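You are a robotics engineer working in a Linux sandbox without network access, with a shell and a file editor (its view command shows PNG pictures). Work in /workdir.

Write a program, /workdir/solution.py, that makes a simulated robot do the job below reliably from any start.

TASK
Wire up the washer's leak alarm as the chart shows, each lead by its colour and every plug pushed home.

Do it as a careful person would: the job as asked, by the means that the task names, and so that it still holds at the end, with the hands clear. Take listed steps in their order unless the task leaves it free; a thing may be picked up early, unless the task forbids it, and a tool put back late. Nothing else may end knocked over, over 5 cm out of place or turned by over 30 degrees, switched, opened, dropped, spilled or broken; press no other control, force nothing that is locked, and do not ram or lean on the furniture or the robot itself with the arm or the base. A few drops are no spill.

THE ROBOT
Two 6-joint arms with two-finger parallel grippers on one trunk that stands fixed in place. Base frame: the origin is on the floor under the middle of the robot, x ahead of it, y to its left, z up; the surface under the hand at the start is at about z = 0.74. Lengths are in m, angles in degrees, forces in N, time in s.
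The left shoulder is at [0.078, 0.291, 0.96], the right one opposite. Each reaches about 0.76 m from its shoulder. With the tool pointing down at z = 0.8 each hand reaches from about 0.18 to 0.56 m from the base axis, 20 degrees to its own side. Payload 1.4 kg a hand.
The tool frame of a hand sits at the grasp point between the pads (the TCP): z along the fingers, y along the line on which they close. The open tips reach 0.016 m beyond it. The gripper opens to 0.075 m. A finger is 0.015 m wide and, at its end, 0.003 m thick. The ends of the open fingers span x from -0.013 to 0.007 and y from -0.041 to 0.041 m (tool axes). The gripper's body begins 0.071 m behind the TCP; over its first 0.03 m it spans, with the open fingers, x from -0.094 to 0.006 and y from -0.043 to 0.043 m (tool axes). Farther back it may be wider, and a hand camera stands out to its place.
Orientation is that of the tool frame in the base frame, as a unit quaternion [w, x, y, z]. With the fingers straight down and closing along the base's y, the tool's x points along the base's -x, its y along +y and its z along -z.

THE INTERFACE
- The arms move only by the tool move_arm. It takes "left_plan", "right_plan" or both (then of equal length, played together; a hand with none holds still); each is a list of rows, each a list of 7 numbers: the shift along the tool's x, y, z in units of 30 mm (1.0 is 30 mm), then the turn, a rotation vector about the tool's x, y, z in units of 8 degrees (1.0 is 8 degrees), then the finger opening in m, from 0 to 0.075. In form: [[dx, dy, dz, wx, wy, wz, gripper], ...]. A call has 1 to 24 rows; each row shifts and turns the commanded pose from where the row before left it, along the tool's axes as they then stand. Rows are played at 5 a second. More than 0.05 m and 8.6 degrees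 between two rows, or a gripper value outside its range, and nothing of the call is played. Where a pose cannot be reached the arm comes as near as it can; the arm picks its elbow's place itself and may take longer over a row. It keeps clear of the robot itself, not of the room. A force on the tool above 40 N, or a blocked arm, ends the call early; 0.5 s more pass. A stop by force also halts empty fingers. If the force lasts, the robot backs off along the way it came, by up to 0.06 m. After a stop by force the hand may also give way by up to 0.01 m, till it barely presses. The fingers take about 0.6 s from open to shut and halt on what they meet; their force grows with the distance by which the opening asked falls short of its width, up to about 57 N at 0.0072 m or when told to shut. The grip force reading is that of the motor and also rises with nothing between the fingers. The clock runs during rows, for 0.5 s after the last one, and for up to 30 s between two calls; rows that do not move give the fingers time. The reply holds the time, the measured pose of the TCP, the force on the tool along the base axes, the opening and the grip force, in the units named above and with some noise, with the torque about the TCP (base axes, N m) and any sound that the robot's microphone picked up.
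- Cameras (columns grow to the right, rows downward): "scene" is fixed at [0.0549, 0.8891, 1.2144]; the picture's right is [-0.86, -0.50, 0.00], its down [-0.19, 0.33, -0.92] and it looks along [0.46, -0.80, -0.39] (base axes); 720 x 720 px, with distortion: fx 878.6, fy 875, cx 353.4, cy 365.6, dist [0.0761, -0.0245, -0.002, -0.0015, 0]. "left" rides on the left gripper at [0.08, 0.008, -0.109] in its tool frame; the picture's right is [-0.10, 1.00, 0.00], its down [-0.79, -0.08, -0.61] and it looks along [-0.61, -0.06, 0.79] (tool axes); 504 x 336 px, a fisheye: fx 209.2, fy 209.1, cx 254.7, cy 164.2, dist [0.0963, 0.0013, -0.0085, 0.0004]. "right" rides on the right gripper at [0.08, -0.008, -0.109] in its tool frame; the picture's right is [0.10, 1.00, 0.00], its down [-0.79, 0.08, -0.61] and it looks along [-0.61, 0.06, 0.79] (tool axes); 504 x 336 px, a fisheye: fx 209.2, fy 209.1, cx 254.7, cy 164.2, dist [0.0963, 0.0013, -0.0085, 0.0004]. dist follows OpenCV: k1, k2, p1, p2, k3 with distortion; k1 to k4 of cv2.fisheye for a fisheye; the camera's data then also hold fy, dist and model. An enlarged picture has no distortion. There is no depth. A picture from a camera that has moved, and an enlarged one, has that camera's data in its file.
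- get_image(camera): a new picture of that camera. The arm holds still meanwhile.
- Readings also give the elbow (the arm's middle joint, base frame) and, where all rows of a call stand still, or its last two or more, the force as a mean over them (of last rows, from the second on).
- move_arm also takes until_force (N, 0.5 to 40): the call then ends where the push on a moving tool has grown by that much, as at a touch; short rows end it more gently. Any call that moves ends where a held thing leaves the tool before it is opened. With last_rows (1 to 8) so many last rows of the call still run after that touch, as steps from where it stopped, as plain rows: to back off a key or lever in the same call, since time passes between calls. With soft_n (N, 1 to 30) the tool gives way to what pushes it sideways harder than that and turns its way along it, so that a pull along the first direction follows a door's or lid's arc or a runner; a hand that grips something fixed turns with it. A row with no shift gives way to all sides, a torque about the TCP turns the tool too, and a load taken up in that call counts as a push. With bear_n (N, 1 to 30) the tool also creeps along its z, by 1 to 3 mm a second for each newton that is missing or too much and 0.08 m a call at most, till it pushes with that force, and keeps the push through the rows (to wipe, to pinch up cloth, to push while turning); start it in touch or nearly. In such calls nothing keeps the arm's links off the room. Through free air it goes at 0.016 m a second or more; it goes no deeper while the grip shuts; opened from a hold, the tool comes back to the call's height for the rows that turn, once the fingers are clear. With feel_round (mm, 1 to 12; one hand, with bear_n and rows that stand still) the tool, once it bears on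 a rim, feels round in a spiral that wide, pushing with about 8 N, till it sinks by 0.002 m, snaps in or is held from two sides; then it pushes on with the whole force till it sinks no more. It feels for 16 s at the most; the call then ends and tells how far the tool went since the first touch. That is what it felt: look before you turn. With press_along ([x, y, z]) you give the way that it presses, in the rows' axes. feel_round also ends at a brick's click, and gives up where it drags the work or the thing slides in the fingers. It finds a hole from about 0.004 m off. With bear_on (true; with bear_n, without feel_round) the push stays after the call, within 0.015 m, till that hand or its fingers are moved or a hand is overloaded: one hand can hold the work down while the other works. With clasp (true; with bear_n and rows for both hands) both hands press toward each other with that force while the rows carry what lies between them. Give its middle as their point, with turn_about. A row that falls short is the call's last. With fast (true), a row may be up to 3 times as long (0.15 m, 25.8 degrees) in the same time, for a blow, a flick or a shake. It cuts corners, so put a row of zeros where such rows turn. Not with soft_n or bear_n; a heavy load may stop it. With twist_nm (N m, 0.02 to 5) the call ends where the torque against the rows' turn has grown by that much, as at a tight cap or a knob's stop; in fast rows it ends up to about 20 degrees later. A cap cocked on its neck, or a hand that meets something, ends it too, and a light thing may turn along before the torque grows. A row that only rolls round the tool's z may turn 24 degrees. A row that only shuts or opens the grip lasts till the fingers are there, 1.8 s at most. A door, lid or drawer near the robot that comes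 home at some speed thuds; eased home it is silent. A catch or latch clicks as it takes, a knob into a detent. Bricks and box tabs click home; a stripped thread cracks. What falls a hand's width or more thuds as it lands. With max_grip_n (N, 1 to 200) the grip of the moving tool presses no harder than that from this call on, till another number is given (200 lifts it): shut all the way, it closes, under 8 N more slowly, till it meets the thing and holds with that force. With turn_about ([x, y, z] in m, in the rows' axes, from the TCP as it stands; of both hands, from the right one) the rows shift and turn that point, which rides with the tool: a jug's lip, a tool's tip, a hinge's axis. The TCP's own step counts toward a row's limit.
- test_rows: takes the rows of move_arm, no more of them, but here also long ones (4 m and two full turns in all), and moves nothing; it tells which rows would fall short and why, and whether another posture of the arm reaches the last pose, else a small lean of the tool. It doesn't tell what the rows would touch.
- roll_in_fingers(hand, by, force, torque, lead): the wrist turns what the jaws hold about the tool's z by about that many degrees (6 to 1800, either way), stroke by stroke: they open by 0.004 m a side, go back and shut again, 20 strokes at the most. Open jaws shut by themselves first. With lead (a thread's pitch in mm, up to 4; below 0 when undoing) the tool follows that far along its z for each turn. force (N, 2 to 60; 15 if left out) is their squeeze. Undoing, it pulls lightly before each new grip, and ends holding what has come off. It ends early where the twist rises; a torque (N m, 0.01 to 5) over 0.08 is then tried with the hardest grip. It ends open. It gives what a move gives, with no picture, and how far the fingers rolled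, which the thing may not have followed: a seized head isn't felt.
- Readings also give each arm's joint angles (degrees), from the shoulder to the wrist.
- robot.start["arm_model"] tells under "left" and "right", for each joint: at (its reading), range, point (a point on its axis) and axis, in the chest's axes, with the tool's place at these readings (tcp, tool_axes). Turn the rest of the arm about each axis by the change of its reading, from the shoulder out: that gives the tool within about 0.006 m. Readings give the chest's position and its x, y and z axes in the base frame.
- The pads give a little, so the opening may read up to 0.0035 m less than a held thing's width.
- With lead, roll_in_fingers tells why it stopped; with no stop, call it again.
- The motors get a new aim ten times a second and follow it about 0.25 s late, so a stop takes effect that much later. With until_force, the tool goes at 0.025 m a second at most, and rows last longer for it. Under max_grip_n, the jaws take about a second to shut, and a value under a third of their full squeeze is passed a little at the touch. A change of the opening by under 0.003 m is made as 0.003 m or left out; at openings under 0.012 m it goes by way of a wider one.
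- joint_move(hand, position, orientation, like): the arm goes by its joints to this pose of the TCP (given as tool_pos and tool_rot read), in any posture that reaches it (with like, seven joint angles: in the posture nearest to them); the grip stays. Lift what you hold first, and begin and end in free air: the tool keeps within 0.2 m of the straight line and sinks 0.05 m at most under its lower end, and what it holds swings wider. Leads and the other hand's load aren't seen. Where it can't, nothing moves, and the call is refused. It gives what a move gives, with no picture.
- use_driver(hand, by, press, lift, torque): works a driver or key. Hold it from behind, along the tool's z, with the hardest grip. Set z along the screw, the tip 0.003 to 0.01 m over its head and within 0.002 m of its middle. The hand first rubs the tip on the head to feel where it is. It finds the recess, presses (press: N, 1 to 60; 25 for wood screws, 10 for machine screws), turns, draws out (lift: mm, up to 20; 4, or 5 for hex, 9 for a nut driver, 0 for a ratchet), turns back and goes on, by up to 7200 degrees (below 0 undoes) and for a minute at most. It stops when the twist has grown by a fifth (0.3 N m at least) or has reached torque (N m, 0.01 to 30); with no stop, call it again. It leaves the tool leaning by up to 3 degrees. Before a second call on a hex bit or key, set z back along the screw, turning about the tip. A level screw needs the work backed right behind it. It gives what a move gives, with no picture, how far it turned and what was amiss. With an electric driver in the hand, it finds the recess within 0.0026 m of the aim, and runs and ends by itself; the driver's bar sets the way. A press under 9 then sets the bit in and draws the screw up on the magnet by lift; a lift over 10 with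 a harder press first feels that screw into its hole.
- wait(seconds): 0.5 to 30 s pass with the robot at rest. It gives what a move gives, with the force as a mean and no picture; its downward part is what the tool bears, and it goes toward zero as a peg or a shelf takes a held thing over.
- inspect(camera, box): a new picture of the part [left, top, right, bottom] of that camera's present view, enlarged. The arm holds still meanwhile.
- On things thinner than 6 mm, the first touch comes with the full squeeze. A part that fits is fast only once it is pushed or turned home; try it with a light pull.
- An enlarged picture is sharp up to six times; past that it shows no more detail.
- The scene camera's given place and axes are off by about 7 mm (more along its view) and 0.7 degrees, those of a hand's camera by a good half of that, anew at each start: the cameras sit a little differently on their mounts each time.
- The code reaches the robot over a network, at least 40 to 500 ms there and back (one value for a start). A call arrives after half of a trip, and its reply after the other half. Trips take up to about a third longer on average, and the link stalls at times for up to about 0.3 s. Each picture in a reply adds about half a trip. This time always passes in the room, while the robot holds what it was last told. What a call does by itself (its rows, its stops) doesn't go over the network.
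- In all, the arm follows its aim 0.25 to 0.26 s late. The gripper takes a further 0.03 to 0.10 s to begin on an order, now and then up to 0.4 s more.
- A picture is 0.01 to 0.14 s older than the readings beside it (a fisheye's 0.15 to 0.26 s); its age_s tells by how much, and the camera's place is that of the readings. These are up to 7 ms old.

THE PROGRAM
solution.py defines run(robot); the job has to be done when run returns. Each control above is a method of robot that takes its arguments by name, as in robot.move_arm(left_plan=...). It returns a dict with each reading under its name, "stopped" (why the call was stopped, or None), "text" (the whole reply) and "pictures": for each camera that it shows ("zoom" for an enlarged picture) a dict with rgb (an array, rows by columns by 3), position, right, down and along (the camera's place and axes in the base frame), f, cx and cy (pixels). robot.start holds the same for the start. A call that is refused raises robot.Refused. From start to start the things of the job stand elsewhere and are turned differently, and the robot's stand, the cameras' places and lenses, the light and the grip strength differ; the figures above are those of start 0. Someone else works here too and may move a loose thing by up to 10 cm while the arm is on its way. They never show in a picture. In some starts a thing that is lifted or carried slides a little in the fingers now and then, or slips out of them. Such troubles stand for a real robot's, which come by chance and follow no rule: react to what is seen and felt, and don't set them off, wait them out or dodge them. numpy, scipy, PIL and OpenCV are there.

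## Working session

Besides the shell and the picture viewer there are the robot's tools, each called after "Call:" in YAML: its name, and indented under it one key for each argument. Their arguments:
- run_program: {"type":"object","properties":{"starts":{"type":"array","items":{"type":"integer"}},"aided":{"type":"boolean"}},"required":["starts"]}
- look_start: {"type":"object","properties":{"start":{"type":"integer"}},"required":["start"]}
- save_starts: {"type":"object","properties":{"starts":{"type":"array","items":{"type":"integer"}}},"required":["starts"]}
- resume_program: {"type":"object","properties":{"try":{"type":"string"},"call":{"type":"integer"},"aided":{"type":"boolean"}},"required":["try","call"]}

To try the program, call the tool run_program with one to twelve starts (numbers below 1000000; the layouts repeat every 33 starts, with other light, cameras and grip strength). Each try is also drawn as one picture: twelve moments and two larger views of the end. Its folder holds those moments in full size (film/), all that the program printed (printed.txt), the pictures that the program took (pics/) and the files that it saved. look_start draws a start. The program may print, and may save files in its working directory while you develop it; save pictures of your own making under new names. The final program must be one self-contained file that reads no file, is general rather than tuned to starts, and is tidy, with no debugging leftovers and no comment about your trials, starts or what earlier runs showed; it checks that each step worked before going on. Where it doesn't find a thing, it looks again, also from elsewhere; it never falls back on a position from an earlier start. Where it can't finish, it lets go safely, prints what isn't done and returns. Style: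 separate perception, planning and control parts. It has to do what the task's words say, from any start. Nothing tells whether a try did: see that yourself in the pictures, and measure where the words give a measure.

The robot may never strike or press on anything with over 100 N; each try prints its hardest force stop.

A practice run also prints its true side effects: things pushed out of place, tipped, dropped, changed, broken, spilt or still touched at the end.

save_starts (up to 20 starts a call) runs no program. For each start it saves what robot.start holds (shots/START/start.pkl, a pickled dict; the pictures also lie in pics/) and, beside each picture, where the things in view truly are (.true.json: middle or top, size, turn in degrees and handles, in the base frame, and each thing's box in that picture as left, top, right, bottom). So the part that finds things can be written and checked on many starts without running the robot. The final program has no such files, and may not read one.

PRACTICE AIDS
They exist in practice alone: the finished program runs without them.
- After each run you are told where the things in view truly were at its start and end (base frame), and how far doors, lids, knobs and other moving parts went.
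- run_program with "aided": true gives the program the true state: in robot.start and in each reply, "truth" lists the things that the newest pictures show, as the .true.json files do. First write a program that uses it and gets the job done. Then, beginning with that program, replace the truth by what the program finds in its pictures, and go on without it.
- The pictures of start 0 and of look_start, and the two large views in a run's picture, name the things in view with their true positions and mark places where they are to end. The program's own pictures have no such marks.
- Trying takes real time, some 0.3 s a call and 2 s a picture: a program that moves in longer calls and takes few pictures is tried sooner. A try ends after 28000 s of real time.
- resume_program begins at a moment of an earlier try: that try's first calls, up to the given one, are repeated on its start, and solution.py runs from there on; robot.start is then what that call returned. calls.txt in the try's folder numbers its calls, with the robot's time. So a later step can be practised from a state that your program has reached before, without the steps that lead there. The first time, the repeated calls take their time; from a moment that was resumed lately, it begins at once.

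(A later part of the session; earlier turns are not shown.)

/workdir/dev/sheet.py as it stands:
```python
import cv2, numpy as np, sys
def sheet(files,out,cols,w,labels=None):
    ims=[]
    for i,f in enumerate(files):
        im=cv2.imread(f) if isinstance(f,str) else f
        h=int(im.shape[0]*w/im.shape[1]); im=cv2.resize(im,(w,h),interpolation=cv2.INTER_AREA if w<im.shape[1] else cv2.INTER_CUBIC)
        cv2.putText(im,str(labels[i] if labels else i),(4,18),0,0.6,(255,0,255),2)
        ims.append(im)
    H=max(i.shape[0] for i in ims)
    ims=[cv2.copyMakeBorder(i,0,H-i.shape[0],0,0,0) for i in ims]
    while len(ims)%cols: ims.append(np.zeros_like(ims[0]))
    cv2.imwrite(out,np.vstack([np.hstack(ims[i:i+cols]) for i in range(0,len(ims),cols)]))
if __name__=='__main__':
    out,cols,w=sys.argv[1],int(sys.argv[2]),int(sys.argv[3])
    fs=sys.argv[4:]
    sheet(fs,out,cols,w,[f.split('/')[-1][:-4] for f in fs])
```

```bash
cd /workdir; wc -l src/*.py dev/hook.py dev/lib.py; ls runs | tail -30; cat src/a_base.py src/b_model.py
```

```text
  135 src/a_base.py
   64 src/b_model.py
  141 src/c_face.py
  262 src/d_plug.py
  140 src/d_table.py
  148 src/e_kin.py
  211 src/f_plan.py
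  146 src/g_arm.py
  423 src/h_job.py
  103 dev/hook.py
   68 dev/lib.py
 1841 total
006_start0
007_start0
008_start0
009_start0
010_start0
011_start0
012_start0
013_start0
014_start0
015_start0
016_start0
017_start0
018_start0
019_start0
020_start0
021_start0
021_start1
021_start2
021_start3
022_start0
022_start1
022_start2
022_start3
023_start0
023_start2
024_start2
025_start0
025_start1
025_start2
025_start3
"""Wires up the washer's leak alarm: every lead goes into its two sockets and is pushed home."""
from collections import namedtuple

import cv2
import numpy as np
from scipy.optimize import least_squares
from scipy.spatial.transform import Rotation

MM = 0.001
UP = np.array([0.0, 0.0, 1.0])

# ======================================================================================
# Geometry
# ======================================================================================


def unit(v):
    return v / np.linalg.norm(v, axis=-1, keepdims=True)


def rot(vector):
    return cv2.Rodrigues(np.asarray(vector, float))[0]


def rotvec(matrix):
    return Rotation.from_matrix(matrix).as_rotvec()


def heading(yaw):
    return np.stack([np.cos(yaw), np.sin(yaw), np.zeros_like(yaw)], -1)


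def yaw_of(vector):
    return np.arctan2(vector[..., 1], vector[..., 0])


def wrap(angle):
    return (angle + np.pi) % (2 * np.pi) - np.pi


class Pose:
    """A rigid frame: axes R (as columns) and origin p."""

    def __init__(self, R=None, p=None):
        self.R = np.eye(3) if R is None else np.array(R, float)
        self.p = np.zeros(3) if p is None else np.array(p, float)

    def __matmul__(self, other):
        return Pose(self.R @ other.R, self.R @ other.p + self.p)

    def __call__(self, points):
        return np.asarray(points) @ self.R.T + self.p

    @property
    def inv(self):
        return Pose(self.R.T, -self.R.T @ self.p)

    def shifted(self, by):
        return Pose(self.R, self.p + by)

    def nudged(self, step):
        """Turned about its own origin by step[:3] and shifted by step[3:], in the outer axes."""
        return Pose(rot(step[:3]) @ self.R, self.p + step[3:])

    def minus(self, other):
        return np.r_[rotvec(self.R @ other.R.T), self.p - other.p]


class Solid:
    """A box, given by its lower and upper corner (mm) in a frame."""

    def __init__(self, pose, corners):
        self.pose, (self.low, self.high) = pose, np.asarray(corners) * MM

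    def lattice(self, spacing):
        """Points that fill the box, its corners among them."""
        axes = [np.linspace(a, b, int((b - a) / spacing) + 2) for a, b in zip(self.low, self.high)]
        return self.pose(np.stack(np.meshgrid(*axes), -1).reshape(-1, 3))

    def distance(self, points):
        local = self.pose.inv(points)
        beyond = np.maximum(self.low - local, local - self.high)
        return np.linalg.norm(np.maximum(beyond, 0), axis=-1) + np.minimum(beyond.max(-1), 0)


def tool_axes(yaw, tilt):
    """Jaws level and across the heading yaw, fingers tilted forward from straight down."""
    z = np.sin(tilt) * heading(yaw) - np.cos(tilt) * UP
    y = heading(yaw + np.pi / 2)
    return np.column_stack([np.cross(y, z), y, z])


class Picture:
    """A camera picture; points are given in the camera's frame (right, down, along)."""

    def __init__(self, data):
        self.rgb = np.asarray(data["rgb"], np.uint8)
        axes = np.column_stack([data["right"], data["down"], data["along"]])
        self.read = Pose(Rotation.from_matrix(axes).as_matrix(), data["position"])
        self.focal = np.array([data["f"], data.get("fy", data["f"])], float)
        self.centre = np.array([data["cx"], data["cy"]], float)
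        self.dist = data.get("dist")
        self.fisheye = data.get("model") == "fisheye"
        self.pose = self.read

    def pixels(self, points):
        x, y, z = np.moveaxis(np.asarray(points, float), -1, 0)
        if self.fisheye:
            r = np.maximum(np.hypot(x, y), 1e-9)
            t = np.arctan2(r, z)
            k = self.dist
            s = t * (1 + t**2 * (k[0] + t**2 * (k[1] + t**2 * (k[2] + t**2 * k[3])))) / r
            s = np.where(t < 1.15, s, 1e3 / r)
            a, b = x * s, y * s
        else:
            z = np.maximum(z, 1e-4)
            a, b = x / z, y / z
            if self.dist is not None:
                k1, k2, p1, p2, k3 = self.dist
                r2 = np.minimum(a * a + b * b, 1.0)
                s = 1 + r2 * (k1 + r2 * (k2 + r2 * k3))
                a, b = (a * s + 2 * p1 * a * b + p2 * (r2 + 2 * a * a),
                        b * s + p1 * (r2 + 2 * b * b) + 2 * p2 * a * b)
        return np.stack([a, b], -1) * self.focal + self.centre

    def inside(self, uv, margin=0):
        h, w = self.rgb.shape[:2]
        return ((uv >= margin) & (uv <= np.array([w, h]) - 1 - margin)).all(-1)


def sample(image, uv):
    uv = np.clip(uv, -1e4, 1e4).astype(np.float32)
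    return cv2.remap(image, uv[..., 0], uv[..., 1], cv2.INTER_LINEAR, borderMode=cv2.BORDER_REPLICATE)


# ======================================================================================
# What the things look like (sizes in mm)
# ======================================================================================
# Board frame: x into the front faces, y to the left along the row, z up; the origin is
# the controller's middle socket.

Socket = namedtuple("Socket", "y bore label text_z text_height face ink letters")
SOCKETS = {
    "cold valve": Socket(223.7, 2.23, "COLDVALVE", 22.9, 6.6, 110, 200, [
        (-26.3, 6.1), (-19.3, 6.6), (-12.6, 5.0), (-6.6, 5.9), (2.3, 5.9), (8.2, 6.1), (14.6, 5.0), (19.7, 6.0),
        (26.1, 5.4)]),
    "hot valve": Socket(143.1, 2.23, "HOTVALVE", 22.9, 7.6, 110, 200, [
        (-26.2, 6.5), (-18.2, 7.5), (-10.7, 6.4), (-1.0, 6.9), (5.8, 7.1), (13.1, 5.6), (19.0, 7.0), (26.3, 6.1)]),
    "controller cold": Socket(80.0, 2.23, "COLD", 22.9, 8.6, 205, 60, [
        (-13.2, 7.9), (-4.2, 8.5), (4.7, 6.3), (12.7, 7.6)]),
    "controller hot": Socket(40.0, 2.23, "HOT", 22.9, 11.2, 205, 60, [
        (-11.6, 9.4), (0.5, 11.2), (11.8, 9.5)]),
    "controller siren": Socket(0.0, 2.23, "SIREN", 22.9, 7.9, 205, 60, [
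        (-14.2, 6.8), (-8.7, 1.6), (-2.8, 7.2), (5.2, 6.5), (13.0, 6.8)]),
    "controller sensor": Socket(-40.0, 2.23, "SENSOR", 22.9, 5.9, 205, 60, [
        (-15.2, 5.0), (-9.5, 4.7), (-3.7, 5.0), (2.1, 5.0), (8.1, 5.8), (14.5, 5.2)]),
    "controller power": Socket(-80.0, 3.20, "POWER", 22.9, 6.4, 205, 60, [
        (-14.4, 5.2), (-7.8, 6.3), (-0.1, 8.6), (7.6, 5.2), (13.9, 5.5)]),
    "siren": Socket(-143.5, 2.23, "SIREN", 22.9, 11.2, 135, 60, [
        (-19.6, 9.6), (-11.8, 2.3), (-3.5, 10.1), (7.7, 9.1), (18.7, 9.5)]),
    "battery": Socket(-221.9, 3.20, "BATTERY", 22.9, 9.2, 62, 200, [
        (-25.5, 8.1), (-16.2, 8.7), (-8.4, 7.9), (-0.3, 7.9), (8.1, 7.6), (17.2, 8.3), (25.8, 8.1)]),
    "sensor": Socket(-300.5, 2.23, "SENSOR", 22.9, 9.9, 215, 60, [
        (-25.9, 8.4), (-16.1, 8.0), (-6.1, 8.4), (3.8, 8.4), (14.3, 9.9), (25.3, 8.8)]),
}

# Plug frame: x along the pin, the origin in the middle of the body's front.
BODY_RADIUS, BODY_LENGTH = 6.9, 27.0
PLUG_PROFILE = [(0.0, 6.1), (-0.7, 6.9), (-25.6, 6.9), (-26.6, 6.5), (-27.0, 5.6)]
RELIEF_PROFILE = [(-27.0, 4.1), (-36.0, 2.7)]
PIN_LENGTH = {"blue": 14.0, "red": 14.0, "yellow": 14.0, "green": 14.0, "black": 10.0}

# Finger frame (the tool's axes): the outer edge of a finger's back as (thickness, z), the corners of a
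# finger as (x, distance from its pad, z), and the other parts of the hand as boxes.
FINGER_BACK = 6.0
FINGER_EDGE = [(2.75, 14.0), (7.5, -10.5), (12.5, -21.0)]
FINGER_CORNERS = np.array([(x, y, z) for front, thickness, z in [(-5.5, 2.8, 16), (-30, 8, -12), (-43, 16, -29),
                                                                 (-94, 30, -50), (-94, 30, -71)]
                           for x in (FINGER_BACK, front) for y in (0, thickness)])
HAND_PARTS = np.array([
    [(-94, -72, -105), (8, 72, -58)],  # slides
    [(-78, -34, -230), (-8, 34, -105)],  # wrist
    [(58, -28, -135), (104, 28, -95)],  # camera
], float)
FINGER_SHIFT = np.array([1.0, -0.6, -10.0])  # of this frame from the one that the arm reports

TABLE_Z = 0.74
SOCKET_HEIGHT = 38.0
BOARD_PARTS = np.array([
    [(-11, -354, -38), (72, 279, -25)],  # base plate
    [(0, -334, -26), (62, 257, 36)],  # housings
    [(10, 105, 35), (52, 270, 70)],  # valve bodies
    [(6, -170, 35), (56, -117, 50)],  # horn
    [(6, -327, 35), (56, -274, 46)],  # probe
], float)

CHART_SOLID = [(-3, -270, 0), (160, 270, 300)]
```

```bash
cd /workdir; cat src/h_job.py
```

```text
LEAD_PLACES = [(-150, 130), (-150, -130), (-120, 400), (-120, -420), (130, 420), (130, -440), (-150, 0)]
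STANDOFF = 0.016
AIM_PATTERN = np.array([(0, 0), (0, 0), (0, -1.3), (0, 1.3), (1.3, 0), (-1.3, 0), (0, -2.6), (0, 2.6)]) * MM
MOST_STEPS = 6


class Job:
    """Does the wiring step by step, each from a fresh look."""

    def __init__(self, robot):
        self.arms = [Arm(robot, side) for side in ("left", "right")]
        self.parked = set()
        self.scene, self.wiring = None, {}
        self.fresh, self.last_seen = [], {}
        self.failures, self.pinched = {colour: 0 for colour in PIN_LENGTH}, []

    # ---- getting about

    def arm_of(self, hand):
        return next(arm for arm in self.arms if arm.hand is hand)

    @staticmethod
    def parking(arm, tilt=35, height=0.26):
        return Pose(tool_axes(0.0, np.radians(tilt)), [0.27, 0.42 if arm.side == "left" else -0.42, TABLE_Z + height])

    def go(self, arm, q, holding=False):
        stops = self.scene.route(arm.hand, arm.q, q, holding)
        if stops is None:
            raise Setback(f"no free way for the {arm.side} arm")
        arm.move(stops, step=0.025 if holding else 0.035, rest=2)

    def park(self, arm):
        if arm not in self.parked:
            self.go(arm, arm.joints(self.parking(arm)))
            self.parked.add(arm)

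    def travel(self, arm, q):
        for other in self.arms:
            if other is not arm:
                self.park(other)
        self.parked.discard(arm)
        self.go(arm, q)

    def pictures_of(self, point, half_size, distances, elevations, yaw=0.0, hands=None):
        """Pictures of the surroundings of a point, from one viewpoint after the other."""
        corners = np.array([(x, y, z) for x in (-1, 1) for y in (-1, 1) for z in (-1, 1)]) * half_size
        for hand, q in self.scene.viewpoints(point, distances, elevations, yaw, hands):
            arm = self.arm_of(hand)
            self.travel(arm, q)
            yield arm, arm.look(point + corners @ rot(UP * yaw).T)

    # ---- getting to know the place

    def learn_fingers(self, arm):
        for tilt, height in ((0, 0.21), (-12, 0.18), (10, 0.15)):
            arm.reach(self.parking(arm, tilt, height), rest=2)
            picture = arm.look(arm.pose(np.array([(6, y, z) for y in (-50, 50) for z in (-25, 30)]) * MM), 10)
            fingers = fit_fingers(picture, arm.hand.fingers, arm.width)
            if fingers is not None:
                arm.hand.fingers = fingers
                break
        arm.reach(self.parking(arm), rest=1)
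        self.parked.add(arm)

    def find_board(self):
        hands = [arm.hand for arm in self.arms]

        def assume(siren):
            self.scene = Scene(Calibration(hands, siren - [0.01, SOCKETS["siren"].y * MM, 0]))

        for arm in self.arms[::-1]:
            siren = spot_siren(arm.look())
            if siren is None:
                continue
            assume(siren)
            for looker, picture in self.pictures_of(siren, (0.03, 0.13, 0.06), (0.27, 0.33), (35, 45)):
                nearer = spot_siren(picture)
                assume(siren if nearer is None else nearer)
                if self.sight_board(looker, [picture], search=True):
                    return
        raise Setback("the board was not found")

    def sight_board(self, arm, pictures, search=False):
        """Takes in a sighting of the board's front; returns the board's pose as this hand now finds it."""
        camera, board = pictures[0].pose, self.scene.board
        ahead = camera.R @ unit(np.r_[(np.array(pictures[0].rgb.shape[:2]) / 2 - pictures[0].centre)
                                      / pictures[0].focal, 1])
        pivot = camera.p + ahead * (board.R[:, 0] @ (board.p - camera.p)) / (board.R[:, 0] @ ahead)
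        guesses = [(0, 0)] + [(turn, shift) for shift in (0, 0.03, -0.03) for turn in (0, 0.15, -0.15) if search]
        for turn, shift in guesses:
            guess = Pose(rot(UP * turn), pivot + [shift, 0, 0]) @ Pose(p=-pivot) @ board
            fit = locate_face(pictures, camera.inv @ guess, *((30.0, 0.12) if search else (15.0, 0.04)))
            local = fit and self.scene.calibration.update(arm.hand, pictures[0].q, fit)
            if local:
                return arm.hand.camera(pictures[0].q) @ local
        return None

    def calibrate(self):
        for arm, y, turn in ((self.arms[1], 0.0, 0.25), (self.arms[0], 0.15, 0.0), (self.arms[0], 0.0, -0.25)):
            board = self.scene.board
            pictures = self.pictures_of(board([0, y, 0.01]), (0.0, 0.11, 0.05), (0.25, 0.3), (45, 35),
                                        yaw_of(board.R[:, 0]) + turn, [arm.hand])
            if not any(self.sight_board(arm, [picture], search=True) for _, picture in pictures):
                raise Setback(f"the {arm.side} camera did not find the board")

    def read_chart(self):
        for arm, picture in self.pictures_of(self.scene.board([0.21, 0.04, 0.09]), (0.05, 0.28, 0.14), (0.48, 0.42), (32, 40)):
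            break
        self.wiring = {"blue": ("controller cold", "cold valve"), "red": ("controller hot", "hot valve"),
                       "yellow": ("controller siren", "siren"), "green": ("controller sensor", "sensor"),
                       "black": ("controller power", "battery")}
        self.scene.chart = self.scene.board @ Pose(rot([0, 0.47, 0]), [0.135, 0.04, -0.038])

    # ---- finding leads

    def survey(self, point, turn=0.0):
        """Looks at the table round a point and notes the plugs that lie there."""
        point = np.r_[point[:2], TABLE_Z]
        for _, picture in self.pictures_of(point, (0.14, 0.19, 0), (0.37, 0.31), (74, 66, 58, 50, 42), turn):
            view = TopView(picture, point, 0.23, self.scene.solids())
            self.scene.views = [view] + self.scene.views[:11]
            self.fresh = distinct(self.fresh + [plug for colour in self.wiring for plug in view.plugs(colour)])
            for colour in self.wiring:
                if self.plugs(colour):
                    self.last_seen[colour] = np.mean([plug.middle for plug in self.plugs(colour)], 0)
            return

    def sockets(self, colour, filled=False):
        return [socket for socket in self.wiring[colour] if (socket in self.scene.plugged) == filled]

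    def plugs(self, colour):
        return [plug for plug in self.fresh if plug.colour == colour][:len(self.sockets(colour))]

    def search(self, colour):
        """Looks, from ever more places, until the loose plugs of this colour are seen."""
        near = self.last_seen.get(colour, self.scene.seat(self.wiring[colour][1]).p)
        places = sorted((self.scene.board([x * MM, y * MM, 0]) for x, y in LEAD_PLACES),
                        key=lambda place: np.linalg.norm(place - near))
        first = [(near - [0.03, 0, 0], 0.0)] if colour in self.last_seen else []
        looks = first + [(place, turn) for turn in (0.0, 0.5, -0.5) for place in places]
        for count, (place, turn) in enumerate(looks):
            plugs = [plug for plug in self.plugs(colour) if plug.score > (1.15 if count < 4 else 0)]
            if len(plugs) == len(self.sockets(colour)) or (plugs and count >= 2):
                break
            self.survey(place, turn)
        return self.plugs(colour)

    # ---- taking and moving leads

    def take(self, colour, grasp):
        """Shuts the fingers on a handle, after a close look. Returns the arm and the plug's pose in the fingers."""
        arm, handle = self.arm_of(grasp.hand), grasp.handle
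        self.fresh = []
        self.travel(arm, arm.joints(grasp_pose(grasp).shifted(HOVER * UP)))
        picture = arm.look(handle.point + patch((-45, 40), (45,)) @ rot(UP * grasp.yaw).T)
        view = TopView(picture, handle.point, 0.08, self.scene.solids())
        if handle.behind:
            found = view.cable_near(colour, handle.point, handle.yaw)
        else:
            found = self.close_look(view, colour, handle)
        if found is None:
            raise Setback(f"the {colour} lead is not where it was seen")
        point, yaw = found
        grasp = grasp._replace(handle=handle._replace(point=point, yaw=yaw), yaw=grasp.yaw + wrap(yaw - handle.yaw))
        if self.scene.clearance([grasp_pose(grasp)]) < 2 * MM:
            raise Setback(f"no room for the fingers at the {colour} lead")
        return arm, self.pinch(arm, grasp)

    @staticmethod
    def close_look(view, colour, handle):
        near = [plug for plug in view.plugs(colour)
                if np.linalg.norm(plug.middle - handle.point) < 0.035 and abs(wrap(plug.yaw - handle.yaw)) < 0.7]
        if not near:
            return None
        plug = max(near, key=lambda each: each.score - 10 * np.linalg.norm(each.middle - handle.point))
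        guess = Pose(rot(UP * plug.yaw), plug.middle + BODY_LENGTH / 2 * MM * heading(plug.yaw))
        fit = measure_plug(view.picture, colour, guess, 2.5 * MM, 0.07)
        pose = fit.pose if fit.seen > 0.45 else guess
        return pose([-BODY_LENGTH / 2 * MM, 0, 0]), yaw_of(pose.R[:, 0])

    def pinch(self, arm, grasp):
        pose, handle = grasp_pose(grasp), grasp.handle
        above = pose.shifted(0.019 * UP)
        arm.reach(above, step=0.012, rest=1)
        arm.settle(above, np.array([1.5, 1.5, 3]) * MM, tries=2)
        arm.reach(pose, step=0.007, rest=1, free=False)
        arm.grip(0.0)
        least, most = (0.0005, 0.0048) if handle.behind else (0.0102, 0.0141)
        if not least < arm.width < most:
            self.let_go(arm)
            raise Setback("the fingers did not get a clean hold")
        x, _, z = arm.pose.inv(handle.point)
        return held_pose(x, z, np.arcsin(-arm.pose.R[2, 0]))

    def lift(self, arm, backward, pull):
        """Draws the lead back from under what may lie on it, then raises it."""
        drawn = arm.pose.shifted(pull * backward + 6 * MM * UP)
        if self.scene.clearance([drawn]) < 3 * MM or arm.hand.solve(drawn, arm.q) is None:
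            drawn = arm.pose.shifted(6 * MM * UP)
        arm.reach(drawn, drawn.shifted((HOVER - 4 * MM) * UP), step=0.012, rest=2)

    def let_go(self, arm):
        arm.grip(OPEN)
        for away in (HOVER * UP - 0.01 * heading(yaw_of(arm.pose.R[:, 1]) - np.pi / 2), HOVER * UP, [-0.03, 0, 0.03]):
            if arm.hand.solve(arm.pose.shifted(away), arm.q, 0.02) is not None:
                arm.reach(arm.pose.shifted(away), step=0.015, free=False)
                return

    def put_down(self, arm):
        """Lays what the fingers still hold on the table, clear of the board."""
        try:
            pose, back = arm.pose, -self.scene.board.R[:, 0]
            drop = pose.p[2] - TABLE_Z - 0.021
            for distance in np.arange(0, 0.2, 0.02) if arm.width > 0.0005 else ():
                over = pose.shifted(distance * back)
                if self.scene.clearance([over, over.shifted(-drop * UP)], FULL_HAND) > 0.04:
                    arm.reach(over, over.shifted(-drop * UP), step=0.015, free=False)
                    break
        finally:
            self.let_go(arm)

    def shift(self, colour, grasp, final):
        """Moves a plug, by its body or by its cable, to a better place."""
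        self.pinched.append(grasp.handle.point)
        arm, _ = self.take(colour, grasp)
        try:
            goal, backward = grasp_pose(final).shifted(3 * MM * UP), -heading(grasp.handle.yaw)
            way = (goal.p - arm.pose.p) @ backward
            self.lift(arm, backward, np.clip(way, 0.0, 0.06))
            self.go(arm, arm.joints(goal.shifted(HOVER * UP)), holding=not grasp.handle.behind)
            arm.reach(goal, step=0.015, free=False)
        except Setback:
            self.put_down(arm)
            raise
        self.let_go(arm)
        self.last_seen[colour] = final.handle.point + final.handle.behind * heading(final.yaw)

    # ---- plugging in

    def look_at_held(self, arm, colour, held, spread):
        picture = arm.look((arm.pose @ held)(patch((-32, 36), (10,))))
        if not 0.0102 < arm.width < 0.0141:
            raise Setback(f"the {colour} plug is no longer properly held")
        fit = fit_held(picture, colour, arm.hand.fingers, held, spread)
        return picture, (fit.pose if min(fit.front, fit.rear) > 0.5 else held)

    @staticmethod
    def aimed(seat, held, colour, standoff, offset=(0, 0)):
        """The fingers' pose with the pin's tip this far before the socket."""
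        return seat @ Pose(p=[-standoff - PIN_LENGTH[colour] * MM, *offset]) @ held.inv

    def enter(self, arm, colour, socket, held):
        """Brings the pin into the socket's mouth. Returns the seat and the plug's pose in the fingers."""
        seat = self.scene.seat(socket)
        self.go(arm, arm.joints(self.aimed(seat, held, colour, 0.04, (0, 0.025))), holding=True)
        for offset in AIM_PATTERN:
            arm.reach(*(self.aimed(seat, held, colour, s) for s in (STANDOFF + 0.008, STANDOFF)), step=0.012, rest=2)
            close, held = self.look_at_held(arm, colour, held, 0.6)
            wide = arm.look(seat(np.array([(0, y, z) for y in (-0.12, 0.12) for z in (-0.02, 0.04)])))
            board = self.sight_board(arm, [wide, close])
            if board is None:
                continue
            seat = self.scene.seat(socket, board)
            near = self.aimed(seat, held, colour, 3 * MM, offset)
            arm.reach(near, step=0.005, rest=1)
            arm.settle(near, np.array([2.0, 0.45, 0.45]) * MM)
            steps = [(self.aimed(seat, held, colour, s * MM, offset), force)
                     for s, force in ((1, 0), (-1, 0), (-3, 0), (-5, 0), (-6, 2), (-6, 4), (-6, 5), (-6, 5), (-6, 2), (-6, 0))]
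            arm.press(steps, held([-0.012, 0, 0]), seat.R[:, 0])
            if self.gap(arm, seat, held) < (PIN_LENGTH[colour] - 2.3) * MM:
                return seat, held
        raise Setback(f"the {colour} plug did not go into the {socket} socket")

    @staticmethod
    def gap(arm, seat, held):
        return -(seat.inv @ arm.pose @ held).p[0]

    def press_home(self, arm, seat, held):
        """Pushes ever harder, rocking the plug a little so that it cannot jam. Tells whether it clicked."""
        grip = held([-0.012, 0, 0])
        for count, force in enumerate((12.0, 17.0, 20.0, 20.0, 20.0)):
            pivot = arm.pose(grip) + np.clip(self.gap(arm, seat, held), 0, 0.008) * seat.R[:, 0]
            axes = seat.R @ held.R.T

            def rocked(phase, share=1.0, pivot=pivot, count=count):
                turn = np.radians(2.5) * share * np.array([0, np.sin(phase), np.sin(phase / 2) * (count > 1)])
                turned = rot(seat.R @ turn) @ axes
                return Pose(turned, pivot - turned @ grip)

            steps = [(rocked(0), force * share) for share in np.arange(1, 6) / 5]
            steps += [(rocked(phase), force) for phase in np.arange(1, 15) * 2 * np.pi / 7]
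            steps += [(rocked(0), force * share) for share in np.arange(4, -1, -1) / 5]
            try:
                heard = arm.press(steps, grip, seat.R[:, 0])
            except Setback as stop:
                heard = str(stop)
            if ("snap" in heard or "click" in heard) and self.gap(arm, seat, held) < 3.5 * MM:
                return True
        return False

    def connect(self, colour, grasp, socket):
        arm, held = self.take(colour, grasp)
        others = [plug for plug in self.last_plugs if np.linalg.norm(plug - grasp.handle.point) > 0.02]
        if others:
            self.last_seen[colour] = 0.75 * others[0] + 0.25 * self.scene.seat(socket)([-0.15, 0, 0])
        try:
            self.lift(arm, -heading(grasp.yaw), 0.015)
            _, held = self.look_at_held(arm, colour, held, 1.0)
            seat, held = self.enter(arm, colour, socket, held)
        except Setback:
            self.put_down(arm)
            raise
        self.finish_push(arm, colour, socket, seat, held)

    def finish_push(self, arm, colour, socket, seat, held):
        self.scene.plugged[socket] = False
        try:
            clicked = self.press_home(arm, seat, held)
        finally:
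            self.let_go(arm)
        gap = self.inspect(colour, socket)
        if gap is not None:
            self.scene.plugged[socket] = gap < (2.0 if clicked else 0.6) * MM

    def inspect(self, colour, socket):
        """How far the plug stands out of this socket; None (and noted) if it is not in it."""
        seat, empty = self.scene.seat(socket), 0
        for turn in (0.0, 0.4, -0.4):
            for arm, picture in self.pictures_of(seat([-0.01, 0, 0.005]), (0.035, 0.08, 0.02), (0.24,),
                                                 (60, 54, 48, 42), yaw_of(seat.R[:, 0]) + turn):
                board = self.sight_board(arm, [picture])
                if board is not None:
                    camera = arm.hand.camera(picture.q)
                    gap = measure_gap(picture, colour, camera.inv @ self.scene.seat(socket, board))
                    if gap is not None:
                        return gap
                    empty += 1
                break
        if not empty:
            raise Setback(f"the {socket} socket could not be seen")
        del self.scene.plugged[socket]
        return None

    def push_again(self, colour, socket):
        """Takes hold of a plug that is in its socket but not known to be home, and pushes it."""
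        gap = self.inspect(colour, socket)
        if gap is None:
            return
        seat = self.scene.seat(socket)
        middle, yaw = seat([-gap - BODY_LENGTH / 2 * MM, 0, 0]), yaw_of(seat.R[:, 0])
        hands = sorted(self.scene.hands, key=lambda hand: abs(hand.chain.shoulder[1] - middle[1]))
        grasp = Grasp(hands[0], Handle(middle, yaw, 0.0), yaw, GRIP_TILTS[0])
        arm = self.arm_of(grasp.hand)
        self.travel(arm, arm.joints(grasp_pose(grasp).shifted(0.03 * UP)))
        wide = arm.look(seat(np.array([(0, y, z) for y in (-0.12, 0.12) for z in (-0.02, 0.04)])))
        seat = self.scene.seat(socket, self.sight_board(arm, [wide]))
        middle = seat([-gap - BODY_LENGTH / 2 * MM, 0, 0])
        held = self.pinch(arm, grasp._replace(handle=Handle(middle, yaw, 0.0)))
        self.finish_push(arm, colour, socket, seat, held)

    # ---- the whole job

    def next_colour(self):
        """A lead that is begun, else the one that lies nearest and most freely."""
        def cost(colour):
            plugs = self.plugs(colour)
            if colour not in self.last_seen:
                return 2.0 + self.failures[colour]
            aside = abs(self.scene.board.inv(self.last_seen[colour])[1] + 0.04)
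            clutter = sum(plug.view.clutter(plug.middle, plug.yaw, BODY_RADIUS) for plug in plugs)
            return (aside > 0.33) + clutter + 0.1 * aside + 0.3 * self.failures[colour] - 2 * len(self.sockets(colour, True))

        return min((colour for colour in self.wiring if self.sockets(colour)), key=cost, default=None)

    def step(self, colour):
        plugs, sockets = self.search(colour), self.sockets(colour)
        if not plugs:
            raise Setback(f"no loose {colour} plug was found")
        self.last_plugs = [plug.middle for plug in plugs]
        plan = self.scene.plan_connection(plugs, sockets, 0.06)
        if plan is None:
            shift = self.scene.plan_shift(plugs, sockets, self.sockets(colour, True), self.pinched)
            if shift is not None:
                return self.shift(colour, *shift)
            plan = self.scene.plan_connection(plugs, sockets, 1.0)
        if plan is None:
            self.fresh = []
            raise Setback(f"the {colour} lead cannot be taken")
        return self.connect(colour, *plan[1:])

    def work(self):
        for arm in self.arms:
            self.learn_fingers(arm)
            arm.opening = OPEN
        self.find_board()
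        self.calibrate()
        self.read_chart()
        for x, y in LEAD_PLACES[:2]:
            self.survey(self.scene.board([x * MM, y * MM, 0]))
        colours = {socket: colour for colour, sockets in self.wiring.items() for socket in sockets}
        for _ in range(MOST_STEPS):
            loose = [socket for socket, home in self.scene.plugged.items() if not home]
            colour = colours[loose[0]] if loose else self.next_colour()
            if colour is None:
                return
            try:
                if loose:
                    self.push_again(colour, loose[0])
                else:
                    self.step(colour)
            except Setback as setback:
                print(f"Trying again: {setback}")
                self.failures[colour] += 1


def run(robot):
    job = Job(robot)
    try:
        job.work()
    except Setback as setback:
        print(f"Stopped: {setback}")
    for arm in job.arms:
        job.park(arm)
```

```bash
cd /workdir; cat src/e_kin.py src/f_plan.py
```

```text
# ======================================================================================
# Planning: kinematics
# ======================================================================================

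JOINTS = [0, 1, 3, 4, 5, 6]
STIFFNESS = np.array([80.0, 80.0, 80.0, 10.0, 10.0, 10.0])  # N m per radian


class Chain:
    """The six joints of an arm as the motors report them (base frame, radians)."""

    def __init__(self, start, side):
        model = start["arm_model"][side]
        chest = Pose(np.transpose(start["chest axes"]), start["chest position"])
        self.at = np.radians(np.array(model["at"])[JOINTS])
        self.limits = np.radians(np.array(model["range"])[JOINTS])
        self.points = chest(np.array(model["point"])[JOINTS])
        self.axes = unit(np.array(model["axis"])[JOINTS] @ chest.R.T)
        self.tool = Pose(Rotation.from_matrix(chest.R @ np.transpose(model["tool_axes"])).as_matrix(),
                         chest(model["tcp"]))
        self.shoulder = self.points[0]

    def links(self, q):
        pose, axes, points = Pose(), [], []
        for axis, point, angle in zip(self.axes, self.points, q - self.at):
            axes.append(pose.R @ axis)
            points.append(pose(point))
            turn = rot(axis * angle)
            pose = pose @ Pose(turn, point - turn @ point)
        return pose @ self.tool, np.array(axes), np.array(points)

    def pose(self, q):
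        return self.links(q)[0]

    def slopes(self, q, point=None):
        """The tool's pose, and its turn and a point's shift for each joint."""
        pose, axes, points = self.links(q)
        return pose, np.r_[axes.T, np.cross(axes, (pose.p if point is None else point) - points).T]

    def guess(self, pose):
        """Joint angles of the right posture for a pose."""
        away = pose.p - self.shoulder
        azimuth, yaw = np.arctan2(away[1], away[0]), np.arctan2(-pose.R[0, 1], pose.R[1, 1])
        return np.array([-azimuth, 0.6, 1.7, 0.5, np.pi / 2, np.clip(wrap(yaw - azimuth), -2.0, 2.0)])

    def solve(self, pose, near=None, margin=0.05):
        """Joint angles for a pose, at least margin from their limits; None where there are none."""
        q = self.guess(pose) if near is None else near
        for _ in range(40):
            now, slopes = self.slopes(q)
            miss = pose.minus(now)
            if np.abs(miss).max() < 1e-5:
                return q if self.allows(q, margin) else None
            step = np.linalg.solve(slopes.T @ slopes + 1e-7 * np.eye(6), slopes.T @ miss)
            q = np.clip(q + step * min(1.0, 0.4 / np.abs(step).max()), *(self.limits + [-0.02, 0.02]).T)
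        return None

    def allows(self, q, margin):
        return bool(((q > self.limits[:, 0] + margin) & (q < self.limits[:, 1] - margin)).all())


class Hand:
    """Where an arm's fingers and camera truly are for given joint readings."""

    DOUBT = np.r_[np.radians([1.5] * 6), np.radians([1.5] * 3), [3 * MM] * 3]

    def __init__(self, start, side):
        self.side, self.chain = side, Chain(start, side)
        self.mount = self.chain.tool.inv @ Picture(start["pictures"][side]).read
        self.fingers = self.mount.inv @ Pose(p=FINGER_SHIFT * MM)  # in the camera
        self.errors = np.zeros(12)  # of the joint readings, and of the gripper on the wrist

    def offset(self, errors):
        return Pose(p=FINGER_SHIFT * MM).nudged(errors[6:])

    def pose(self, q, errors=None):
        errors = self.errors if errors is None else errors
        return self.chain.pose(q + errors[:6]) @ self.offset(errors)

    def camera(self, q, errors=None):
        return self.pose(q, errors) @ self.fingers.inv

    def solve(self, pose, near=None, margin=0.05):
        """Joint readings at which the fingers have this pose, or None."""
        q = self.chain.solve(pose @ self.offset(self.errors).inv, None if near is None else near + self.errors[:6], 0)
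        return q - self.errors[:6] if q is not None and self.chain.allows(q - self.errors[:6], margin) else None

    def strain(self, q, point, force):
        """How far the soft joints have to be commanded beyond q to press with a force at a point."""
        return self.chain.slopes(q + self.errors[:6], point)[1][3:].T @ force / STIFFNESS

    def line(self, q_from, q_to, step):
        """Joint readings along a straight line of the fingers, in steps of at most this length."""
        a, b = self.pose(q_from), self.pose(q_to)
        count = int(np.ceil(max(np.linalg.norm(b.p - a.p) / step, np.abs(q_to - q_from).max() / (3.5 * step), 1)))
        path = []
        for share in np.arange(1, count) / count:
            q = q_from + share * (q_to - q_from)
            straight = self.solve(Pose(self.pose(q).R, a.p + share * (b.p - a.p)), q, 0.02)
            path.append(q if straight is None else straight)
        return path + [q_to]


class Calibration:
    """Estimates the board's place and both hands' errors together, from sightings of the board's front."""

    SLOP = np.r_[np.radians([0.5] * 3), [1.5 * MM] * 3]

    def __init__(self, hands, place):
        self.hands = hands
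        self.state = np.r_[place[:2], TABLE_Z + SOCKET_HEIGHT * MM, 0.0, np.zeros(12 * len(hands))]
        self.spread = np.diag(np.r_[0.05, 0.05, 0.3 * MM, 0.3, np.tile(Hand.DOUBT, len(hands))] ** 2)

    @property
    def board(self):
        return self.board_of(self.state)

    @staticmethod
    def board_of(state):
        return Pose(rot(UP * state[3]), state[:3])

    def expected(self, hand, q, state):
        errors = state[4:].reshape(-1, 12)[self.hands.index(hand)]
        return hand.camera(q, errors).inv @ self.board_of(state)

    def update(self, hand, q, fit):
        """Takes in a sighting and returns the board's best pose in that camera; None if it is implausible."""
        noise = np.linalg.inv(fit.information + np.diag([1.0] * 3 + [10.0] * 3)) * 4
        state = self.state
        for _ in range(2):
            expected = self.expected(hand, q, state)
            slopes = np.column_stack([self.expected(hand, q, state + step).minus(expected) / 1e-5
                                      for step in np.eye(len(state)) * 1e-5])
            lever = np.eye(6)
            lever[3:, :3] = np.cross(np.eye(3), expected.p - hand.fingers.p).T
            total = slopes @ self.spread @ slopes.T + lever @ np.diag(self.SLOP**2) @ lever.T + noise
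            surprise = fit.board.minus(expected) + slopes @ (state - self.state)
            weighed = np.linalg.solve(total, surprise)
            state = self.state + self.spread @ slopes.T @ weighed
        if surprise @ weighed > 150:
            return None
        self.state = state
        self.spread = self.spread - self.spread @ slopes.T @ np.linalg.solve(total, slopes @ self.spread)
        for each, errors in zip(self.hands, state[4:].reshape(-1, 12)):
            each.errors = errors
        return fit.board.nudged(-noise @ weighed)


# ======================================================================================
# Planning: where to look, what to take and which way to go
# ======================================================================================

OPEN = 0.024  # the fingers' opening round a plug
HOVER = 0.045
GRIP_TILTS = np.radians([30, 36])
HARDEST_PUSH = 25.0

# Where to pinch a lead: a point, the direction towards the plug's pin, and how far behind the plug's middle it is.
Handle = namedtuple("Handle", "point yaw behind")
Grasp = namedtuple("Grasp", "hand handle yaw tilt")


def hand_points(opening, holding):
    """Points of the hand (finger frame) that must keep clear of things."""
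    levels = FINGER_CORNERS.reshape(-1, 4, 3) + [0, opening / MM / 2, 0]
    finger = np.linspace(levels[:-1], levels[1:], 4).reshape(-1, 3) * MM
    parts = [finger, finger * [1, -1, 1]] + [Solid(Pose(), part).lattice(0.025) for part in HAND_PARTS]
    if holding:
        parts.append(held_pose(-2.5 * MM, 15.5 * MM, GRIP_TILTS[0])(patch(range(-30, 15, 11), (5,))))
    return np.vstack(parts)


EMPTY_HAND, FULL_HAND = hand_points(OPEN, False), hand_points(2 * BODY_RADIUS * MM, True)


def pinch_pose(point, yaw, tilt, depth):
    """The fingers astride a point, their lowest corner this far below it."""
    axes = tool_axes(yaw, tilt)
    return Pose(axes, point - 8 * MM * heading(yaw) - depth * UP - axes @ [FINGER_BACK * MM, 0, 16 * MM])


def grasp_pose(grasp):
    return pinch_pose(grasp.handle.point, grasp.yaw, grasp.tilt, (9 if grasp.handle.behind else 7) * MM)


def within_reach(hand, points, yaws, tilt):
    """A quick test of many grasps at once, a little on the safe side."""
    wrist = points - (0.22 * np.sin(tilt) - 0.02) * heading(yaws) + (0.22 * np.cos(tilt) + 0.03) * UP
    away = wrist - hand.chain.points[1]
    distance = np.linalg.norm(away, axis=-1)
    return (distance > 0.17) & (distance < 0.48) & (np.abs(wrap(yaws - yaw_of(away))) < np.radians(85))


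class Scene:
    """What is known of the work place."""

    def __init__(self, calibration):
        self.calibration, self.hands = calibration, calibration.hands
        self.chart = None
        self.plugged = {}  # for each socket with a plug in it: whether that is known to be home
        self.views = []  # of the table, the newest first

    @property
    def board(self):
        return self.calibration.board

    def seat(self, socket, board=None):
        """The pose of a plug that is home in this socket."""
        return (board or self.board) @ Pose(p=[0, SOCKETS[socket].y * MM, 0])

    def solids(self, without=None):
        board = self.board
        solids = [Solid(board, part) for part in BOARD_PARTS]
        solids += [Solid(self.seat(socket, board), [(-40, -7, -7), (0, 7, 7)])
                   for socket in self.plugged if socket != without]
        return solids + ([Solid(self.chart, CHART_SOLID)] if self.chart else [])

    def clearance(self, poses, body=EMPTY_HAND, without=None):
        points = np.vstack([pose(body) for pose in poses])
        return min(solid.distance(points).min() for solid in self.solids(without))

    def bareness(self, points):
        """How bare the table was at these points when they were last seen (0 where never)."""
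        bare = np.zeros(points.shape[:-1])
        for view in self.views[::-1]:
            bare = np.where(view.at(view.shown, points) > 0.99, view.at(view.bare, points), bare)
        return bare

    def viewpoints(self, point, distances, elevations, yaw=0.0, hands=None):
        """Hands and joint readings that show a point below the fingers, the best first."""
        hands = hands or sorted(self.hands, key=lambda hand: np.linalg.norm(hand.chain.shoulder - point))
        for elevation in np.radians(elevations):
            for hand in hands:
                for distance in distances:
                    axes = tool_axes(yaw, np.radians(77) - elevation)
                    eye = point - distance * (np.cos(elevation) * heading(yaw) - np.sin(elevation) * UP)
                    pose = Pose(axes, eye - axes @ hand.fingers.inv.p)
                    q = hand.solve(pose, margin=0.1) if eye[0] > 0.16 else None
                    if q is not None and self.clearance([pose]) > 0.025:
                        yield hand, q

    def route(self, hand, q_from, q_to, holding=False):
        """Joint readings to pass through on a free way; a held lead stays low and goes round the board."""
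        start, goal, board = hand.pose(q_from), hand.pose(q_to), self.board
        body = FULL_HAND if holding else EMPTY_HAND
        needed = min(0.025, self.clearance([start, goal], body) - 2 * MM)
        a, b = board.inv([start.p, goal.p])
        ways = [[]]
        if holding:
            side = max(a[1], 0.36) if a[1] > 0 else min(a[1], -0.435)
            if a[0] > -0.05:
                ways = [board([(min(b[0], -0.1), a[1], a[2])])] + ways
            ways += [board([(a[0] + dx, side, a[2] + dz), (min(b[0], -0.1), side, a[2] + dz)])
                     for dz in (0, 0.03, 0.06) for dx in (0, -0.05)]
        ways += [[(p[0] - back, p[1], max(p[2], TABLE_Z + height)) for p in (start.p, goal.p)]
                 for height in (0.11, 0.16, 0.22) for back in (0, 0.05, 0.1)]
        for way in ways:
            lengths = np.cumsum(np.linalg.norm(np.diff([start.p, *way, goal.p], axis=0), axis=1)) + 1e-9
            blends = [q_from + share * (q_to - q_from) for share in lengths[:-1] / lengths[-1]]
            stops = [hand.solve(Pose(hand.pose(q).R, p), q) for q, p in zip(blends, way)] + [q_to]
            if any(q is None for q in stops):
                continue
            poses = [hand.pose(q) for pair in zip([q_from] + stops, stops) for q in hand.line(*pair, 0.02)]
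            if self.clearance(poses, body) >= needed:
                return stops
        return None

    def can_grasp(self, grasp):
        pose = grasp_pose(grasp)
        poses = [pose, pose.shifted(HOVER / 2 * UP), pose.shifted(HOVER * UP)]
        return (all(grasp.hand.solve(each, margin=0.12) is not None for each in poses[::2])
                and self.clearance(poses) > 5 * MM)

    def can_push(self, hand, socket, tilt):
        seat = self.seat(socket)
        middle = seat([-BODY_LENGTH / 2 * MM, 0, 0])
        q = hand.solve(pinch_pose(middle, yaw_of(seat.R[:, 0]), tilt, 7 * MM), margin=0.3)
        return q is not None and hand.chain.allows(q + hand.strain(q, middle, HARDEST_PUSH * seat.R[:, 0]), 0.1)

    def plan_connection(self, plugs, sockets, most_clutter):
        """The best way to take one of these plugs to one of these sockets: cost, grasp and socket; or None."""
        options = []
        for plug in plugs:
            clutter = plug.view.clutter(plug.middle, plug.yaw, BODY_RADIUS)
            for socket in sockets if clutter <= most_clutter else ():
                place = self.seat(socket).p
                options += [(3 * clutter + np.linalg.norm(place - plug.middle) + 2 * (tilt - GRIP_TILTS[0])
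                             + abs(place[1] - hand.chain.shoulder[1]) + 0.05 * abs(wrap(plug.yaw)),
                             Grasp(hand, Handle(plug.middle, plug.yaw, 0.0), plug.yaw, tilt), socket)
                            for hand in self.hands for tilt in GRIP_TILTS]
        for cost, grasp, socket in sorted(options, key=lambda option: option[0]):
            if self.can_grasp(grasp) and self.can_push(grasp.hand, socket, grasp.tilt):
                return cost, grasp, socket
        return None

    def handles(self, plug):
        """The places where this plug's lead may be pinched, each with the clutter round it."""
        view = plug.view
        yield Handle(plug.middle, plug.yaw, 0.0), view.clutter(plug.middle, plug.yaw, BODY_RADIUS)
        cable = view.trace(plug.colour, plug.middle - 0.02 * heading(plug.yaw), plug.yaw + np.pi, 0.19)
        for k in range(4, len(cable) - 2, 3):
            yaw = yaw_of(cable[k - 2] - cable[k + 2])
            yield Handle(cable[k], yaw, 0.02 + 5 * MM * k), view.clutter(cable[k], yaw, 3.0)

    def plan_shift(self, plugs, sockets, anchors, tried):
        """How to bring a plug that cannot be taken as it lies to a better place: a grasp and its final pose.

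        anchors are the sockets that already hold this lead; tried are the points pinched so far.
        """
        board = self.board
        places = board(np.array([(x, y, -SOCKET_HEIGHT + BODY_RADIUS) for x in range(-220, 121, 20)
                                 for y in range(-500, 461, 20) if x < -75 or not -430 < y < 350]) * MM)
        places = places[places[:, 0] > 0.33]
        for anchor in anchors:
            places = places[np.linalg.norm(places - self.seat(anchor)([-0.06, 0, 0]), axis=1) < 0.25]
        options = []
        for plug in plugs:
            far = places[np.linalg.norm(places - plug.middle, axis=1) > 0.035]
            room = 1 - self.bareness(far[:, None] + patch(range(-24, 25, 6), range(3, 28, 6))).mean(1)
            for handle, clutter in self.handles(plug):
                for ends, yaws in outcomes(handle, plug, far):
                    cost = (3 * clutter + 4 * room + 1.5 * np.linalg.norm(ends - handle.point, axis=1)
                            + 0.15 * np.abs(wrap(yaws)) + 1.5 * handle.behind + self.awkwardness(far, yaws, sockets)
                            + 0.3 * sum(np.linalg.norm(point - handle.point) < 0.02 for point in tried))
                    for hand in self.hands:
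                        for flip in (0, np.pi):
                            for tilt in np.radians([15, 30, 36]):
                                fit = (within_reach(hand, handle.point, handle.yaw + flip, tilt)
                                       & within_reach(hand, ends, yaws + flip, tilt))
                                options += [(cost[k] + 0.3 * tilt + 0.03 * flip,
                                             Grasp(hand, handle, handle.yaw + flip, tilt), ends[k], yaws[k] + flip)
                                            for k in np.flatnonzero(fit)[np.argsort(cost[fit])[:2]]]
        for _, grasp, end, yaw in sorted(options, key=lambda option: option[0])[:300]:
            final = grasp._replace(handle=grasp.handle._replace(point=end), yaw=yaw)
            if self.can_grasp(grasp) and self.can_grasp(final):
                return grasp, final
        return None

    def awkwardness(self, places, yaws, sockets):
        """How far plugs at these places are from being easily taken to one of the sockets."""
        return np.min([np.linalg.norm(places - self.seat(socket).p, axis=1)
                       + 1.0 * ~within_reach(hand, places, yaws, GRIP_TILTS[0])
                       + 2.0 * ~within_reach(hand, self.seat(socket).p, 0.0, GRIP_TILTS[0])
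                       for socket in sockets for hand in self.hands], 0)


def outcomes(handle, plug, places):
    """Where a handle has to go, and how it is turned there, to bring the plug to each of these places."""
    if not handle.behind:
        for turn in np.radians(np.arange(-150, 151, 30)):
            yield places, np.full(len(places), handle.yaw + turn)
        return
    trailing = yaw_of(plug.middle - places)
    lag = wrap(handle.yaw - trailing)
    pulled = np.linalg.norm(places - plug.middle, axis=1)
    yaws = handle.yaw - lag + 2 * np.arctan(np.tan(lag / 2) * np.exp(-pulled / (handle.behind + 0.05)))
    yield places - handle.behind * heading(yaws), yaws
```

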